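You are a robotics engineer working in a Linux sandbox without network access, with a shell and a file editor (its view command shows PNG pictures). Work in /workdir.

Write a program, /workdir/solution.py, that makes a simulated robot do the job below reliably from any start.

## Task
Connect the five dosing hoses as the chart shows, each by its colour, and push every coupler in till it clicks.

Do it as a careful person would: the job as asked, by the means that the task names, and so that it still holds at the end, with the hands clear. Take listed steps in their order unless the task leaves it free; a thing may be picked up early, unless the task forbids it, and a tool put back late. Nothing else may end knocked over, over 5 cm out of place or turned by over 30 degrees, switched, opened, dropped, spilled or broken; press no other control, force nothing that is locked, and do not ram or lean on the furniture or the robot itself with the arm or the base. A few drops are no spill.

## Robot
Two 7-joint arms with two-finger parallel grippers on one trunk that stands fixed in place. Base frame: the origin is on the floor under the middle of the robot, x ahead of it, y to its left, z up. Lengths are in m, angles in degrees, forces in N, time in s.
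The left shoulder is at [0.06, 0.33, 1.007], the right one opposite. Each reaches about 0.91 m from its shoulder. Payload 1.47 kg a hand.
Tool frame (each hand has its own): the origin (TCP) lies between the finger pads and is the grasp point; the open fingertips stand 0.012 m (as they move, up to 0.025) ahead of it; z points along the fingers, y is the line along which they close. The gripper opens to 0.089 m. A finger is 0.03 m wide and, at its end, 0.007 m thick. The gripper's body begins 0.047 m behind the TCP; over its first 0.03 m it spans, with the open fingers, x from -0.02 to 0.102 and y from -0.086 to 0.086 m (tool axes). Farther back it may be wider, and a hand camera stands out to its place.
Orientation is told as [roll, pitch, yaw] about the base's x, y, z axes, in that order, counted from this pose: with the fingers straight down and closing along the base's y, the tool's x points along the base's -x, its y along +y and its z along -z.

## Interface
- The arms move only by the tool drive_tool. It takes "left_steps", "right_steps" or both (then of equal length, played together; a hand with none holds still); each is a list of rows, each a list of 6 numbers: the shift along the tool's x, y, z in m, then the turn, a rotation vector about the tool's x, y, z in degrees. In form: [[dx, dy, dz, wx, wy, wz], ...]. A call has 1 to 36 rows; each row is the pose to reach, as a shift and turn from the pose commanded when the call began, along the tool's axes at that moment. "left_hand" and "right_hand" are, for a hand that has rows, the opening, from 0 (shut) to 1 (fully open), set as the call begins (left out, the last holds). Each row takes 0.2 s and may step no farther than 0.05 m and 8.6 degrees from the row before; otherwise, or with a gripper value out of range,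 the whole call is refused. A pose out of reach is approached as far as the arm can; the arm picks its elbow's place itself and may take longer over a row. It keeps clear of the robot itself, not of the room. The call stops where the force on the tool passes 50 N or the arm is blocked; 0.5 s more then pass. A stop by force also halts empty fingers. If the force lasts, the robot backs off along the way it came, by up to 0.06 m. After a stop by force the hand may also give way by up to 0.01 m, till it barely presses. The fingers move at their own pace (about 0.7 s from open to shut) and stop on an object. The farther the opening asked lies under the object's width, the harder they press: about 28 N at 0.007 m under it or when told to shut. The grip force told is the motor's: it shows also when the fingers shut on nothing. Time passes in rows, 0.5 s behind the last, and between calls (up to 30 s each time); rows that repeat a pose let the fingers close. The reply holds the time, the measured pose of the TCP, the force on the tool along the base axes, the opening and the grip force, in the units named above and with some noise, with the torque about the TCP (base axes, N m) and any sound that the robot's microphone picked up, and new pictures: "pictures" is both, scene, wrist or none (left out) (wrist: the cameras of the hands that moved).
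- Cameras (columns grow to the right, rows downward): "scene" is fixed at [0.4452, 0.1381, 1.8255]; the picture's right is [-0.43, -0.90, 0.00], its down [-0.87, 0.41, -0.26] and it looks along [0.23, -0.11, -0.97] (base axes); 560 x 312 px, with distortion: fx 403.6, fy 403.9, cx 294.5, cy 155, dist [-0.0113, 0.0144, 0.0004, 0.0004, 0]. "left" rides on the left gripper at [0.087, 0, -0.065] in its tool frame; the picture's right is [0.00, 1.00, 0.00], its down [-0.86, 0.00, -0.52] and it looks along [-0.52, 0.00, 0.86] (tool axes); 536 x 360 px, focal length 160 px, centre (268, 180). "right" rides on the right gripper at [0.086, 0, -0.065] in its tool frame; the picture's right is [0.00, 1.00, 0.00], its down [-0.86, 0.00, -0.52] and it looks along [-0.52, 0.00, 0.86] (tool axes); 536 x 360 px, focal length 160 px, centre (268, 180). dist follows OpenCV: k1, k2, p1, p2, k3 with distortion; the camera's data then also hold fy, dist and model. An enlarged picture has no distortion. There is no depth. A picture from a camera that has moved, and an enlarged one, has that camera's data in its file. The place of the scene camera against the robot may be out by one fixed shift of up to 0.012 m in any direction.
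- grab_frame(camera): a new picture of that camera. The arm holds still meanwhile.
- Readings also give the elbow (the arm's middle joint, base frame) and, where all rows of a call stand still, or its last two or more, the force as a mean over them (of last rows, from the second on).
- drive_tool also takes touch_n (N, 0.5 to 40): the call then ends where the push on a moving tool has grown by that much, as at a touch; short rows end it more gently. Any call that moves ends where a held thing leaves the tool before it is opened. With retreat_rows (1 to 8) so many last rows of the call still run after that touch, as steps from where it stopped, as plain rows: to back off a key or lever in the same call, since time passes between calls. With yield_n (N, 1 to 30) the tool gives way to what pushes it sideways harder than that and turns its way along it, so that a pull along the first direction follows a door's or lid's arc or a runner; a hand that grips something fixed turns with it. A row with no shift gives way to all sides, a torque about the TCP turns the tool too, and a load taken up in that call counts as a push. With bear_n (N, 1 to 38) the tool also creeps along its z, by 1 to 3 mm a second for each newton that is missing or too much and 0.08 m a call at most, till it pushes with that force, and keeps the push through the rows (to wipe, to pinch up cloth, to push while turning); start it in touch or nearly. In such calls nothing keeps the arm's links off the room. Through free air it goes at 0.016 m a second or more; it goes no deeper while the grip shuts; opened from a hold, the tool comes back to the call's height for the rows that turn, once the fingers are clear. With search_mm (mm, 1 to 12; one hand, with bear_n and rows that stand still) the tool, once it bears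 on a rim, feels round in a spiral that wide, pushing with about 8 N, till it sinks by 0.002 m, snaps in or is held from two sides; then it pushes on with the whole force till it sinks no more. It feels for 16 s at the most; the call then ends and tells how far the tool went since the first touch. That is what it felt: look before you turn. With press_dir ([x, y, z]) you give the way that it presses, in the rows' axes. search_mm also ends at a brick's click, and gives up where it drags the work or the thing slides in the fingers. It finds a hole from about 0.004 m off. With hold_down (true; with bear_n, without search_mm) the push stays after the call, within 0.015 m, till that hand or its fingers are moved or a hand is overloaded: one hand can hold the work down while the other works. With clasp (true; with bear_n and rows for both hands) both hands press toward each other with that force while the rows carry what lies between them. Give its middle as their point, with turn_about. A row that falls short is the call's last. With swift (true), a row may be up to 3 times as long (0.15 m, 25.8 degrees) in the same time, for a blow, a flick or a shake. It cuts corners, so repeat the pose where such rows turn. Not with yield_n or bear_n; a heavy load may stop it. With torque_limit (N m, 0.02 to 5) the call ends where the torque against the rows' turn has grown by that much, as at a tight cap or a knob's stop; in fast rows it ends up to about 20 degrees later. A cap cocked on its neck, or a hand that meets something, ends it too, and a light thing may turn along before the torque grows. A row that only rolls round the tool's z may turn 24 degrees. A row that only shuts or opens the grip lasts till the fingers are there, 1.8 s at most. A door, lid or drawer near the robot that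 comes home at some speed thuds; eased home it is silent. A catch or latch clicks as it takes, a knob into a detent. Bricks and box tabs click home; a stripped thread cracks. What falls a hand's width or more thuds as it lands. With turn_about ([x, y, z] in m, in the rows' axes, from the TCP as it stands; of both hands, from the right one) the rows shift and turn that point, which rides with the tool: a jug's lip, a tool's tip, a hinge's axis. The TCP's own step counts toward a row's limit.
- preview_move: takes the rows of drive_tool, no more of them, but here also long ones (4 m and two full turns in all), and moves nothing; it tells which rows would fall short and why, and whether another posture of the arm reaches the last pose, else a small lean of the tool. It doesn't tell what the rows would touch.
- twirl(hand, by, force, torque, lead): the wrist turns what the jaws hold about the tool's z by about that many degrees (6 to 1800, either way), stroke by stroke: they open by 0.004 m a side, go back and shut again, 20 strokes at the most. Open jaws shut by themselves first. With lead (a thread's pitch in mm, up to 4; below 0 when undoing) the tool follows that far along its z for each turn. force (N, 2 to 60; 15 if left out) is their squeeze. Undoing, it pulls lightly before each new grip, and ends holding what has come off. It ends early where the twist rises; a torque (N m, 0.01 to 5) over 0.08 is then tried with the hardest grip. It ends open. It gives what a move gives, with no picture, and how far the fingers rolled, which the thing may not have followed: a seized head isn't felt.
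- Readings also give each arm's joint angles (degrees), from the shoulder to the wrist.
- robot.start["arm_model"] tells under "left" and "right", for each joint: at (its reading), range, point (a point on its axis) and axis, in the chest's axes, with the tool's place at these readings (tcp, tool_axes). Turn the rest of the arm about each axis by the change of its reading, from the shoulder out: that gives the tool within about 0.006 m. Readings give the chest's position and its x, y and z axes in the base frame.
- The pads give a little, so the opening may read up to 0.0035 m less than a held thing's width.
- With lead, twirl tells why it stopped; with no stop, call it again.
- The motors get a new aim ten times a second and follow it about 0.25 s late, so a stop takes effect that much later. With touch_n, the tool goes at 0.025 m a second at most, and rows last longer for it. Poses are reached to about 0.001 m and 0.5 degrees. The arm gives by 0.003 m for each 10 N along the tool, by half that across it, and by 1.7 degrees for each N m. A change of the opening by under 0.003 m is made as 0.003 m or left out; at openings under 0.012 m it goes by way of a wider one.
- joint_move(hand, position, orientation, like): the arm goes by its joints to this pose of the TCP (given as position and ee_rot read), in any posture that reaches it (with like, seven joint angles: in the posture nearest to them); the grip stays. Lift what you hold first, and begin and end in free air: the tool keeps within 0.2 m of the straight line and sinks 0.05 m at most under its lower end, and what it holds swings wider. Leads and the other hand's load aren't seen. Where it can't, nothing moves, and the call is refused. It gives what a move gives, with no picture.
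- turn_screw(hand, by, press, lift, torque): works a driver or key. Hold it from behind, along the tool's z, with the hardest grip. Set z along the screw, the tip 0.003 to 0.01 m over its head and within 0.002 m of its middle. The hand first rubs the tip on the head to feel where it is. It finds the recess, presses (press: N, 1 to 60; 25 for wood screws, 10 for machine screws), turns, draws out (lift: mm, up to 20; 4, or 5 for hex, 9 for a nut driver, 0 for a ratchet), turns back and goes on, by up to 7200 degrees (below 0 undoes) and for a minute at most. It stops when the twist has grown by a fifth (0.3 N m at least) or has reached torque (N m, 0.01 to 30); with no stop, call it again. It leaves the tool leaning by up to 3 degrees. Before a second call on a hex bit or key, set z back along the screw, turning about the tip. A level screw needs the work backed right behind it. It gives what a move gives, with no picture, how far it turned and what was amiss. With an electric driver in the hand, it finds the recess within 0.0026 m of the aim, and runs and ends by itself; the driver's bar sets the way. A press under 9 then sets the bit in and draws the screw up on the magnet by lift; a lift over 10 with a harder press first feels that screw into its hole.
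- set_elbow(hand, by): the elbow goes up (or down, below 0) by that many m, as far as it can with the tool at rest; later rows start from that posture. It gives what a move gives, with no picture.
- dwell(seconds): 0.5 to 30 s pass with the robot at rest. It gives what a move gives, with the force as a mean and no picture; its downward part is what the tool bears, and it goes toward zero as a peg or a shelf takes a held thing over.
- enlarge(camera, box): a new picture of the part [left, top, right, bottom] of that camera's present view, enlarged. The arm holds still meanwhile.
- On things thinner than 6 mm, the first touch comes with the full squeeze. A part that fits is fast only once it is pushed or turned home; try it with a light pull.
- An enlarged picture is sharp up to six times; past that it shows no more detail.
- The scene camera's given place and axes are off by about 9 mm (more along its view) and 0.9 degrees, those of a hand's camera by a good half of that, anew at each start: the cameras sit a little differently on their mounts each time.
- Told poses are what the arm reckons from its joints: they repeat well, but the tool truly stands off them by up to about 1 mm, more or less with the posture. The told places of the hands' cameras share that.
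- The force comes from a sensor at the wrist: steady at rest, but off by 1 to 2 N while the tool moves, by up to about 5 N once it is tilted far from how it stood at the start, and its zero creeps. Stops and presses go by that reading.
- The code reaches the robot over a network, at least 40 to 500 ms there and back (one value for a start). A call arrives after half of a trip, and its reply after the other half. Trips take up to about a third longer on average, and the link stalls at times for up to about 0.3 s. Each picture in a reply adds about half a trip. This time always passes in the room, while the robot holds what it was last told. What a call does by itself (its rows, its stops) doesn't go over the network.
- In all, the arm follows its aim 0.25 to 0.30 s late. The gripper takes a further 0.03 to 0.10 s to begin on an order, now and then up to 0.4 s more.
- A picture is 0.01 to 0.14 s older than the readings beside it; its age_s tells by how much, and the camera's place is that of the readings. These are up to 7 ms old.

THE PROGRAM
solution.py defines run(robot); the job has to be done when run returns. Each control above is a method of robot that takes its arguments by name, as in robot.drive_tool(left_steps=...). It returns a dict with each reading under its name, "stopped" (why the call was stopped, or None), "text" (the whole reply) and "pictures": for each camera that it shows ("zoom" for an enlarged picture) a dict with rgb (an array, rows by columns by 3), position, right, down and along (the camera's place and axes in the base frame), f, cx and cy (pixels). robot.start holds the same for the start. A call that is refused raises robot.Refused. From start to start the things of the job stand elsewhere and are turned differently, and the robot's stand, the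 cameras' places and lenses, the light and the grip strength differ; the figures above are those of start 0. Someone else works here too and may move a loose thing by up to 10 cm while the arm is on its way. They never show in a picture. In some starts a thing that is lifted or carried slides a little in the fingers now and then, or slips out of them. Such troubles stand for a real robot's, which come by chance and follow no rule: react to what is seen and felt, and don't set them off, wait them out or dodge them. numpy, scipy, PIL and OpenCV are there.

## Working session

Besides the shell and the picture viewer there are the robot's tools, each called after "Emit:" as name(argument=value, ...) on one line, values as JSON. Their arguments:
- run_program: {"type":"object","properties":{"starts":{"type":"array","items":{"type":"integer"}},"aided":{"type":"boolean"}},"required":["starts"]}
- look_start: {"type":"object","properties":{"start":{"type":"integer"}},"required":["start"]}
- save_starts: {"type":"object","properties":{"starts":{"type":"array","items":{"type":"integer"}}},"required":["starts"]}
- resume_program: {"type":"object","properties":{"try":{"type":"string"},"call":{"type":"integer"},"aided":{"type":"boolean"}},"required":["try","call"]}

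Start 0 reads:
clock: 0.0
left_position: [0.4346, 0.1606, 1.0413]
left_ee_rot: [0.0, -0.1, 0.0]
left_ft_force: [0.0, 0.0, 0.0]
left_moment: [0.0, 0.0, 0.0]
left_finger_gap: 0.0889
left_grasp_force: 0.1
left_joint angles: [39.9, -13.6, -13.9, 118.6, -3.4, 74.7, -152.7]
left_elbow: [0.0529, 0.3521, 1.304]
right_position: [0.3562, -0.1634, 1.1227]
right_ee_rot: [-0.1, 0.0, 0.0]
right_ft_force: [0.0, 0.0, 0.0]
right_moment: [0.0, 0.0, 0.0]
right_finger_gap: 0.0889
right_grasp_force: 0.0
right_joint angles: [65.0, -29.3, -25.2, 115.6, -12.1, 91.3, -137.6]
right_elbow: [0.037, -0.4321, 1.2858]
chest position: [-0.0, -0.0001, 1.0071]
chest axes: [[1.0, 0.0, 0.0], [0.0, 1.0, 0.0], [0.0, 0.0, 1.0]]
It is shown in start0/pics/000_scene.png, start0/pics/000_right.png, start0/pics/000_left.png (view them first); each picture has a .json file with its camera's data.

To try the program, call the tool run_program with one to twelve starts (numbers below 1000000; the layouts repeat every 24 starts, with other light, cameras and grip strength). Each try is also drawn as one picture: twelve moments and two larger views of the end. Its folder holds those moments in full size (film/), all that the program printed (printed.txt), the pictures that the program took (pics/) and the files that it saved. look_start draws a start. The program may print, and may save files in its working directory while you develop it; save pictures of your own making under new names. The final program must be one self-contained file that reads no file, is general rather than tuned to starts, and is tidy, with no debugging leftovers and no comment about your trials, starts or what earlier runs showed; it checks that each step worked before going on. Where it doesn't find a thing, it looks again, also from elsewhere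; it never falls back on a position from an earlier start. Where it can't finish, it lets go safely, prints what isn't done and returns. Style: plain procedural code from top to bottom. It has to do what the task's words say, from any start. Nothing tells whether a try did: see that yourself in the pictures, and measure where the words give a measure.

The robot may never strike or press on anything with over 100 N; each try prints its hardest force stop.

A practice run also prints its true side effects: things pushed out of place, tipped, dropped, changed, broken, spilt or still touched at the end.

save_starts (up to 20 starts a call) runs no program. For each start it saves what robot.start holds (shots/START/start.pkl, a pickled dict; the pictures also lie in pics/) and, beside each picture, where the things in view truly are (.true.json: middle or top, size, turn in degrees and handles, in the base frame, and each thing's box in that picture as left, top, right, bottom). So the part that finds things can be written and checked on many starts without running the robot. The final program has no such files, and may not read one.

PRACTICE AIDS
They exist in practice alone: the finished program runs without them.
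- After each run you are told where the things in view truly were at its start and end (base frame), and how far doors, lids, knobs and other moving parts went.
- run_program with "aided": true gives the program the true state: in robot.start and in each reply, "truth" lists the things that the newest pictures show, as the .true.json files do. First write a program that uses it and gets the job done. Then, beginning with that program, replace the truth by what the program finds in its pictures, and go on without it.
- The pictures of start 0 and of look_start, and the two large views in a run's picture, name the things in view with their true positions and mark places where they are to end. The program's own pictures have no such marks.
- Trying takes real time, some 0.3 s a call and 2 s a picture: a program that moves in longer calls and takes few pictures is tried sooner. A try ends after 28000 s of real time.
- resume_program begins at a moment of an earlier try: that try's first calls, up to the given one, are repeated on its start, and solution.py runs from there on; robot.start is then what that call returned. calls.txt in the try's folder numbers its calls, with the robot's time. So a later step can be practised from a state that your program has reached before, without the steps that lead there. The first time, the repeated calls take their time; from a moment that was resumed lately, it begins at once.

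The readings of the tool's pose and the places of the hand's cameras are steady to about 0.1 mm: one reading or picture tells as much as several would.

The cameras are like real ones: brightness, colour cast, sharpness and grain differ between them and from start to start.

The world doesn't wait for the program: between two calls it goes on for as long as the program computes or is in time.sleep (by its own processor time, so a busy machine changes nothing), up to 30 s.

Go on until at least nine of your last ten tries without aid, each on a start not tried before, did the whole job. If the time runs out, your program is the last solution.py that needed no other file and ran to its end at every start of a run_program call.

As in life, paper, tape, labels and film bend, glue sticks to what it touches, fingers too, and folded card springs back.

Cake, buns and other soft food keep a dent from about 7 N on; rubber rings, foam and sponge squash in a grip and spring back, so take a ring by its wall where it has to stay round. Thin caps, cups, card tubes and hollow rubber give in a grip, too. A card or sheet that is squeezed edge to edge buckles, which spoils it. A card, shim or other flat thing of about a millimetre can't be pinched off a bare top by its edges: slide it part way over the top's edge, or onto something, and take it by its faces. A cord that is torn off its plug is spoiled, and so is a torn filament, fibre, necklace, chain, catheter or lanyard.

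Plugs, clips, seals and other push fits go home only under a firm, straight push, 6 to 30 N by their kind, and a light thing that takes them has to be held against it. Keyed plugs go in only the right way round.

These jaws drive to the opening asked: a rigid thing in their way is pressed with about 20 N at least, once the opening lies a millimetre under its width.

```bash
cd /workdir; ls -laR . | head -50; cat start0/pics/*.json; nproc; free -g; python3 -V; pip list 2>/dev/null
```

```text
.:
total 16
drwxr-xr-x  4 agent agent 4096 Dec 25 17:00 .
drwxr-xr-x 22 root  root  4096 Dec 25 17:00 ..
drwxr-xr-x  2 agent agent 4096 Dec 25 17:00 pics
drwxr-xr-x  3 agent agent 4096 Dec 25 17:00 start0

./pics:
total 8
drwxr-xr-x 2 agent agent 4096 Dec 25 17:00 .
drwxr-xr-x 4 agent agent 4096 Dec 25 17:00 ..

./start0:
total 12
drwxr-xr-x 3 agent agent 4096 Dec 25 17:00 .
drwxr-xr-x 4 agent agent 4096 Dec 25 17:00 ..
drwxr-xr-x 2 agent agent 4096 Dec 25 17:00 pics

./start0/pics:
total 1012
drwxr-xr-x 2 agent agent   4096 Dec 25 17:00 .
drwxr-xr-x 3 agent agent   4096 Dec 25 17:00 ..
-rw-r--r-- 1 agent agent    194 Jan  1  1970 000_left.json
-rw-r--r-- 1 agent agent 346561 Jan  1  1970 000_left.png
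-rw-r--r-- 1 agent agent    197 Jan  1  1970 000_right.json
-rw-r--r-- 1 agent agent 356964 Jan  1  1970 000_right.png
-rw-r--r-- 1 agent agent    275 Jan  1  1970 000_scene.json
-rw-r--r-- 1 agent agent 304813 Jan  1  1970 000_scene.png
{"position": [0.3481, 0.1609, 1.1057], "right": [-0.0006, 1.0, 0.0006], "down": [0.8547, 0.0002, 0.5191], "along": [0.5191, 0.0009, -0.8547], "f": 159.8, "cx": 268.0, "cy": 180.0, "age_s": 0.04}{"position": [0.2693, -0.1626, 1.1877], "right": [-0.0011, 1.0, -0.001], "down": [0.8553, 0.0014, 0.5182], "along": [0.5182, -0.0003, -0.8553], "f": 159.8, "cx": 268.0, "cy": 180.0, "age_s": 0.032}{"position": [0.4452, 0.1381, 1.8255], "right": [-0.4272, -0.9042, 0.0], "down": [-0.8743, 0.413, -0.2552], "along": [0.2307, -0.109, -0.9669], "f": 403.6, "cx": 294.5, "cy": 155.0, "fy": 403.9, "dist": [-0.0113, 0.0144, 0.0004, 0.0004, 0], "model": "radial", "age_s": 0.046}2
               total        used        free      shared  buff/cache   available
Mem:               3           0           3           0           0           3
Swap:              0           0           0
Python 3.13.15
```

View /workdir/start0/pics/000_scene.png

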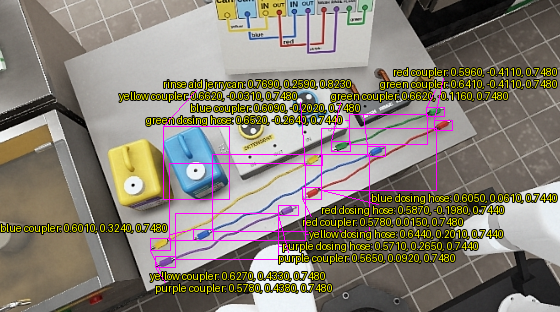

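View /workdir/start0/pics/000_left.png

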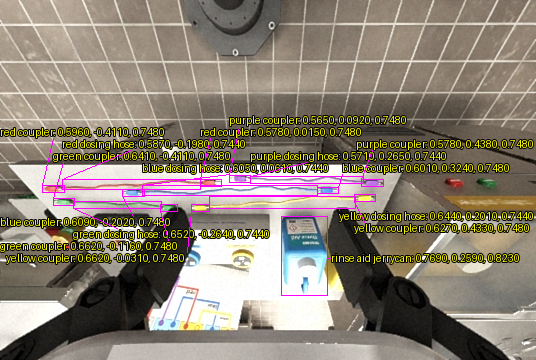

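View /workdir/start0/pics/000_right.png

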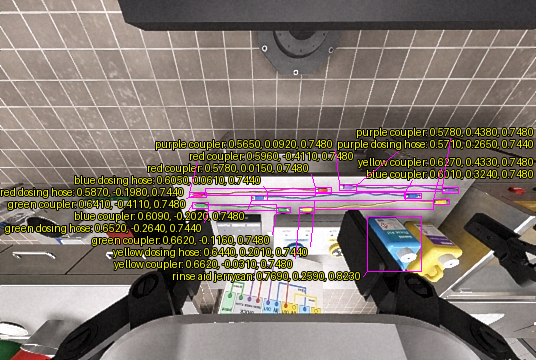

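Emit:
save_starts(starts=[0,1,2,3,4,5,6,7,8,9,10,11,12,13,14,15,16,17,18,19])

```text
shots/0: start.pkl, pics/000_scene.true.json, pics/000_right.true.json, pics/000_left.true.json
shots/1: start.pkl, pics/000_scene.true.json, pics/000_right.true.json, pics/000_left.true.json
shots/2: start.pkl, pics/000_scene.true.json, pics/000_right.true.json, pics/000_left.true.json
shots/3: start.pkl, pics/000_scene.true.json, pics/000_right.true.json, pics/000_left.true.json
shots/4: start.pkl, pics/000_scene.true.json, pics/000_right.true.json, pics/000_left.true.json
shots/5: start.pkl, pics/000_scene.true.json, pics/000_right.true.json, pics/000_left.true.json
shots/6: start.pkl, pics/000_scene.true.json, pics/000_right.true.json, pics/000_left.true.json
shots/7: start.pkl, pics/000_scene.true.json, pics/000_right.true.json, pics/000_left.true.json
shots/8: start.pkl, pics/000_scene.true.json, pics/000_right.true.json, pics/000_left.true.json
shots/9: start.pkl, pics/000_scene.true.json, pics/000_right.true.json, pics/000_left.true.json
shots/10: start.pkl, pics/000_scene.true.json, pics/000_right.true.json, pics/000_left.true.json
shots/11: start.pkl, pics/000_scene.true.json, pics/000_right.true.json, pics/000_left.true.json
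shots/12: start.pkl, pics/000_scene.true.json, pics/000_right.true.json, pics/000_left.true.json
shots/13: start.pkl, pics/000_scene.true.json, pics/000_right.true.json, pics/000_left.true.json
shots/14: start.pkl, pics/000_scene.true.json, pics/000_right.true.json, pics/000_left.true.json
shots/15: start.pkl, pics/000_scene.true.json, pics/000_right.true.json, pics/000_left.true.json
shots/16: start.pkl, pics/000_scene.true.json, pics/000_right.true.json, pics/000_left.true.json
shots/17: start.pkl, pics/000_scene.true.json, pics/000_right.true.json, pics/000_left.true.json
shots/18: start.pkl, pics/000_scene.true.json, pics/000_right.true.json, pics/000_left.true.json
shots/19: start.pkl, pics/000_scene.true.json, pics/000_right.true.json, pics/000_left.true.json
```

Emit:
save_starts(starts=[20,21,22,23])

```text
shots/20: start.pkl, pics/000_scene.true.json, pics/000_right.true.json, pics/000_left.true.json
shots/21: start.pkl, pics/000_scene.true.json, pics/000_right.true.json, pics/000_left.true.json
shots/22: start.pkl, pics/000_scene.true.json, pics/000_right.true.json, pics/000_left.true.json
shots/23: start.pkl, pics/000_scene.true.json, pics/000_right.true.json, pics/000_left.true.json
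```

```bash
cd /workdir; ls -R shots/0; cat shots/0/pics/000_scene.true.json; echo; python3 -c "
import pickle,pprint
s=pickle.load(open('shots/0/start.pkl','rb'))
for k,v in s.items():
    if k=='pictures':
        for c,p in v.items(): print(c,{a:(b if a!='rgb' else b.shape) for a,b in p.items()})
    else: print(k); pprint.pprint(v,width=200)
"; python3 -c "
import numpy,scipy,cv2,PIL;print(numpy.__version__,scipy.__version__,cv2.__version__,PIL.__version__)"; python3 -c "import matplotlib"
```

```text
shots/0:
pics
start.pkl

shots/0/pics:
000_left.json
000_left.png
000_left.true.json
000_right.json
000_right.png
000_right.true.json
000_scene.json
000_scene.png
000_scene.true.json
{"time_s": 0.0, "things": [{"name": "blue dosing hose", "centre": [0.605, 0.061, 0.744], "corners": [[0.608, -0.179, 0.748], [0.601, 0.301, 0.748], [0.601, 0.301, 0.748], [0.608, -0.179, 0.748]], "top_z": 0.748, "box": [212, 154, 369, 231]}, {"name": "blue coupler", "centre": [0.601, 0.324, 0.748], "size": [0.016, 0.018, 0.054], "yaw": -29.0, "tilt": 90, "foot_top_z": [0.74, 0.756], "box": [193, 229, 213, 240]}, {"name": "blue coupler", "centre": [0.609, -0.202, 0.748], "size": [0.016, 0.018, 0.054], "yaw": -26.0, "tilt": 90, "foot_top_z": [0.74, 0.756], "box": [367, 146, 385, 156]}, {"name": "green dosing hose", "centre": [0.652, -0.264, 0.744], "corners": [[0.661, -0.139, 0.748], [0.661, -0.139, 0.748], [0.642, -0.388, 0.748], [0.642, -0.388, 0.748]], "top_z": 0.748, "box": [349, 114, 427, 144]}, {"name": "green coupler", "centre": [0.662, -0.116, 0.748], "size": [0.016, 0.018, 0.054], "yaw": -31.0, "tilt": 90, "foot_top_z": [0.74, 0.756], "box": [331, 141, 350, 151]}, {"name": "green coupler", "centre": [0.641, -0.411, 0.748], "size": [0.016, 0.018, 0.054], "yaw": -16.0, "tilt": 90, "foot_top_z":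 [0.74, 0.756], "box": [426, 107, 444, 116]}, {"name": "red dosing hose", "centre": [0.587, -0.198, 0.744], "corners": [[0.595, -0.388, 0.748], [0.579, -0.008, 0.748], [0.579, -0.008, 0.748], [0.595, -0.388, 0.748]], "top_z": 0.748, "box": [321, 128, 436, 190]}, {"name": "red coupler", "centre": [0.578, 0.015, 0.748], "size": [0.016, 0.018, 0.054], "yaw": 6.0, "tilt": 90, "foot_top_z": [0.74, 0.756], "box": [302, 187, 321, 199]}, {"name": "red coupler", "centre": [0.596, -0.411, 0.748], "size": [0.016, 0.018, 0.054], "yaw": 2.0, "tilt": 90, "foot_top_z": [0.74, 0.756], "box": [434, 120, 452, 130]}, {"name": "yellow dosing hose", "centre": [0.644, 0.201, 0.744], "corners": [[0.66, -0.008, 0.748], [0.629, 0.41, 0.748], [0.629, 0.41, 0.748], [0.66, -0.008, 0.748]], "top_z": 0.748, "box": [169, 163, 305, 240]}, {"name": "yellow coupler", "centre": [0.627, 0.433, 0.748], "size": [0.016, 0.018, 0.054], "yaw": 17.0, "tilt": 90, "foot_top_z": [0.74, 0.756], "box": [150, 238, 170, 250]}, {"name": "yellow coupler", "centre": [0.662, -0.031, 0.748], "size": [0.016, 0.018, 0.054], "yaw": 34.0, "tilt": 90, "foot_top_z": [0.74, 0.756], "box": [304, 154, 322, 165]}, {"name": "purple dosing hose", "centre": [0.571, 0.265, 0.744], "corners": [[0.565, 0.115, 0.748], [0.577, 0.415, 0.748], [0.577, 0.415, 0.748], [0.565, 0.115, 0.748]], "top_z": 0.748, "box": [175, 213, 278, 259]}, {"name": "purple coupler", "centre": [0.578, 0.438, 0.748], "size": [0.016, 0.018, 0.054], "yaw": -19.0, "tilt": 90, "foot_top_z": [0.74, 0.756], "box": [155, 256, 175, 267]}, {"name": "purple coupler", "centre": [0.565, 0.092, 0.748], "size": [0.016, 0.018, 0.054], "yaw": -18.0, "tilt": 90, "foot_top_z": [0.74, 0.756], "box": [278, 205, 298, 215]}, {"name": "rinse aid jerrycan", "centre": [0.769, 0.259, 0.823],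 "size": [0.104, 0.15, 0.167], "yaw": -88.0, "tilt": 0, "foot_top_z": [0.74, 0.907], "box": [163, 126, 229, 199]}]}
stopped
None
text
('clock: 0.0\n'
 'left_position: [0.4346, 0.1606, 1.0413]\n'
 'left_ee_rot: [0.0, -0.1, 0.0]\n'
 'left_ft_force: [0.0, 0.0, 0.0]\n'
 'left_moment: [0.0, 0.0, 0.0]\n'
 'left_finger_gap: 0.0889\n'
 'left_grasp_force: 0.1\n'
 'left_joint angles: [39.9, -13.6, -13.9, 118.6, -3.4, 74.7, -152.7]\n'
 'left_elbow: [0.0529, 0.3521, 1.304]\n'
 'right_position: [0.3562, -0.1634, 1.1227]\n'
 'right_ee_rot: [-0.1, 0.0, 0.0]\n'
 'right_ft_force: [0.0, 0.0, 0.0]\n'
 'right_moment: [0.0, 0.0, 0.0]\n'
 'right_finger_gap: 0.0889\n'
 'right_grasp_force: 0.0\n'
 'right_joint angles: [65.0, -29.3, -25.2, 115.6, -12.1, 91.3, -137.6]\n'
 'right_elbow: [0.037, -0.4321, 1.2858]\n'
 'chest position: [-0.0, -0.0001, 1.0071]\n'
 'chest axes: [[1.0, 0.0, 0.0], [0.0, 1.0, 0.0], [0.0, 0.0, 1.0]]')
clock
0.0
left_position
[0.4346, 0.1606, 1.0413]
left_ee_rot
[0.0, -0.1, 0.0]
left_ft_force
[0.0, 0.0, 0.0]
left_moment
[0.0, 0.0, 0.0]
left_finger_gap
0.0889
left_grasp_force
0.1
left_joint angles
[39.9, -13.6, -13.9, 118.6, -3.4, 74.7, -152.7]
left_elbow
[0.0529, 0.3521, 1.304]
right_position
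[0.3562, -0.1634, 1.1227]
right_ee_rot
[-0.1, 0.0, 0.0]
right_ft_force
[0.0, 0.0, 0.0]
right_moment
[0.0, 0.0, 0.0]
right_finger_gap
0.0889
right_grasp_force
0.0
right_joint angles
[65.0, -29.3, -25.2, 115.6, -12.1, 91.3, -137.6]
right_elbow
[0.037, -0.4321, 1.2858]
chest position
[-0.0, -0.0001, 1.0071]
chest axes
[[1.0, 0.0, 0.0], [0.0, 1.0, 0.0], [0.0, 0.0, 1.0]]
scene {'position': array([0.4452, 0.1381, 1.8255]), 'right': array([-0.4272, -0.9042,  0.    ]), 'down': array([-0.8743,  0.413 , -0.2552]), 'along': array([ 0.2307, -0.109 , -0.9669]), 'f': 403.6, 'cx': 294.5, 'cy': 155.0, 'fy': 403.9, 'dist': array([-0.0113,  0.0144,  0.0004,  0.0004,  0.    ]), 'model': 'radial', 'age_s': 0.046, 'rgb': (312, 560, 3)}
right {'position': array([ 0.2693, -0.1626,  1.1877]), 'right': array([-0.0011,  1.    , -0.001 ]), 'down': array([0.8553, 0.0014, 0.5182]), 'along': array([ 5.182e-01, -3.000e-04, -8.553e-01]), 'f': 159.8, 'cx': 268.0, 'cy': 180.0, 'age_s': 0.032, 'rgb': (360, 536, 3)}
left {'position': array([0.3481, 0.1609, 1.1057]), 'right': array([-6.e-04,  1.e+00,  6.e-04]), 'down': array([8.547e-01, 2.000e-04, 5.191e-01]), 'along': array([ 0.5191,  0.0009, -0.8547]), 'f': 159.8, 'cx': 268.0, 'cy': 180.0, 'age_s': 0.04, 'rgb': (360, 536, 3)}
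arm_model
{'left': {'at': [39.89, -13.64, -13.85, 118.56, -3.44, 74.67, -152.7],
          'axis': [[0.0, 0.0, -1.0], [0.6413, 0.7673, 0.0], [0.181, -0.1513, -0.9718], [0.4442, 0.8941, -0.0565], [-0.8572, 0.4425, 0.2635], [0.459, 0.8884, 0.0014], [-0.0014, -0.0008, 1.0]],
          'point': [[0.06, 0.33, 0.0], [0.06, 0.33, 0.0], [0.007, 0.3743, 0.2847], [0.053, 0.3522, 0.2968], [0.3668, 0.1953, 0.2811], [0.3668, 0.1953, 0.2811], [0.4345, 0.1605, 0.1842]],
          'range': [[-175.0, 175.0], [-116.0, 118.0], [-175.0, 175.0], [-3.0, 181.0], [-175.0, 175.0], [-95.0, 178.0], [-175.0, 175.0]],
          'slides': [False, False, False, False, False, False, False],
          'tcp': [0.4347, 0.1606, 0.0344],
          'tool_axes': [[-1.0, 0.0004, -0.0014], [0.0004, 1.0, 0.0008], [0.0014, 0.0008, -1.0]]},
 'right': {'at': [65.03, -29.31, -25.25, 115.55, -12.11, 91.35, -137.62],
           'axis': [[0.0, 0.0, 1.0], [-0.9066, 0.4221, 0.0], [-0.2066, -0.4437, 0.872], [-0.663, 0.719, 0.2088], [0.7383, 0.6741, 0.0233], [-0.6742, 0.7385, -0.001], [0.0005, -0.0009, -1.0]],
           'point': [[0.06, -0.33, 0.0], [0.06, -0.33, 0.0], [-0.0005, -0.46, 0.2555], [0.0372, -0.4319, 0.2787], [0.2997, -0.2142, 0.3625], [0.2997, -0.2142, 0.3625], [0.3559, -0.1631, 0.2655]],
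           'range': [[-175.0, 175.0], [-116.0, 118.0], [-175.0, 175.0], [-3.0, 181.0], [-175.0, 175.0], [-95.0, 178.0], [-175.0, 175.0]],
           'slides': [False, False, False, False, False, False, False],
           'tcp': [0.356, -0.1632, 0.1157],
           'tool_axes': [[-1.0, -0.0002, -0.0005], [-0.0002, 1.0, -0.0009], [0.0005, -0.0009, -1.0]]}}
2.3.5 1.16.1 4.12.0 12.3.0Traceback (most recent call last):
  File "<string>", line 1, in <module>
    import matplotlib
ModuleNotFoundError: No module named 'matplotlib'
```

```bash
cd /workdir; mkdir -p v; python3 -c "
import cv2,numpy as np
for k in range(4):
    ims=[cv2.resize(cv2.imread(f'shots/{i}/pics/000_scene.png'),None,fx=1.6,fy=1.6,interpolation=cv2.INTER_CUBIC) for i in range(k*6,k*6+6)]
    ims=[cv2.resize(i,(896,500)) for i in ims]
    cv2.imwrite(f'v/sc{k}.png',np.vstack([np.hstack(ims[j*2:j*2+2]) for j in range(3)]))
"
```

```text
(no output)
```

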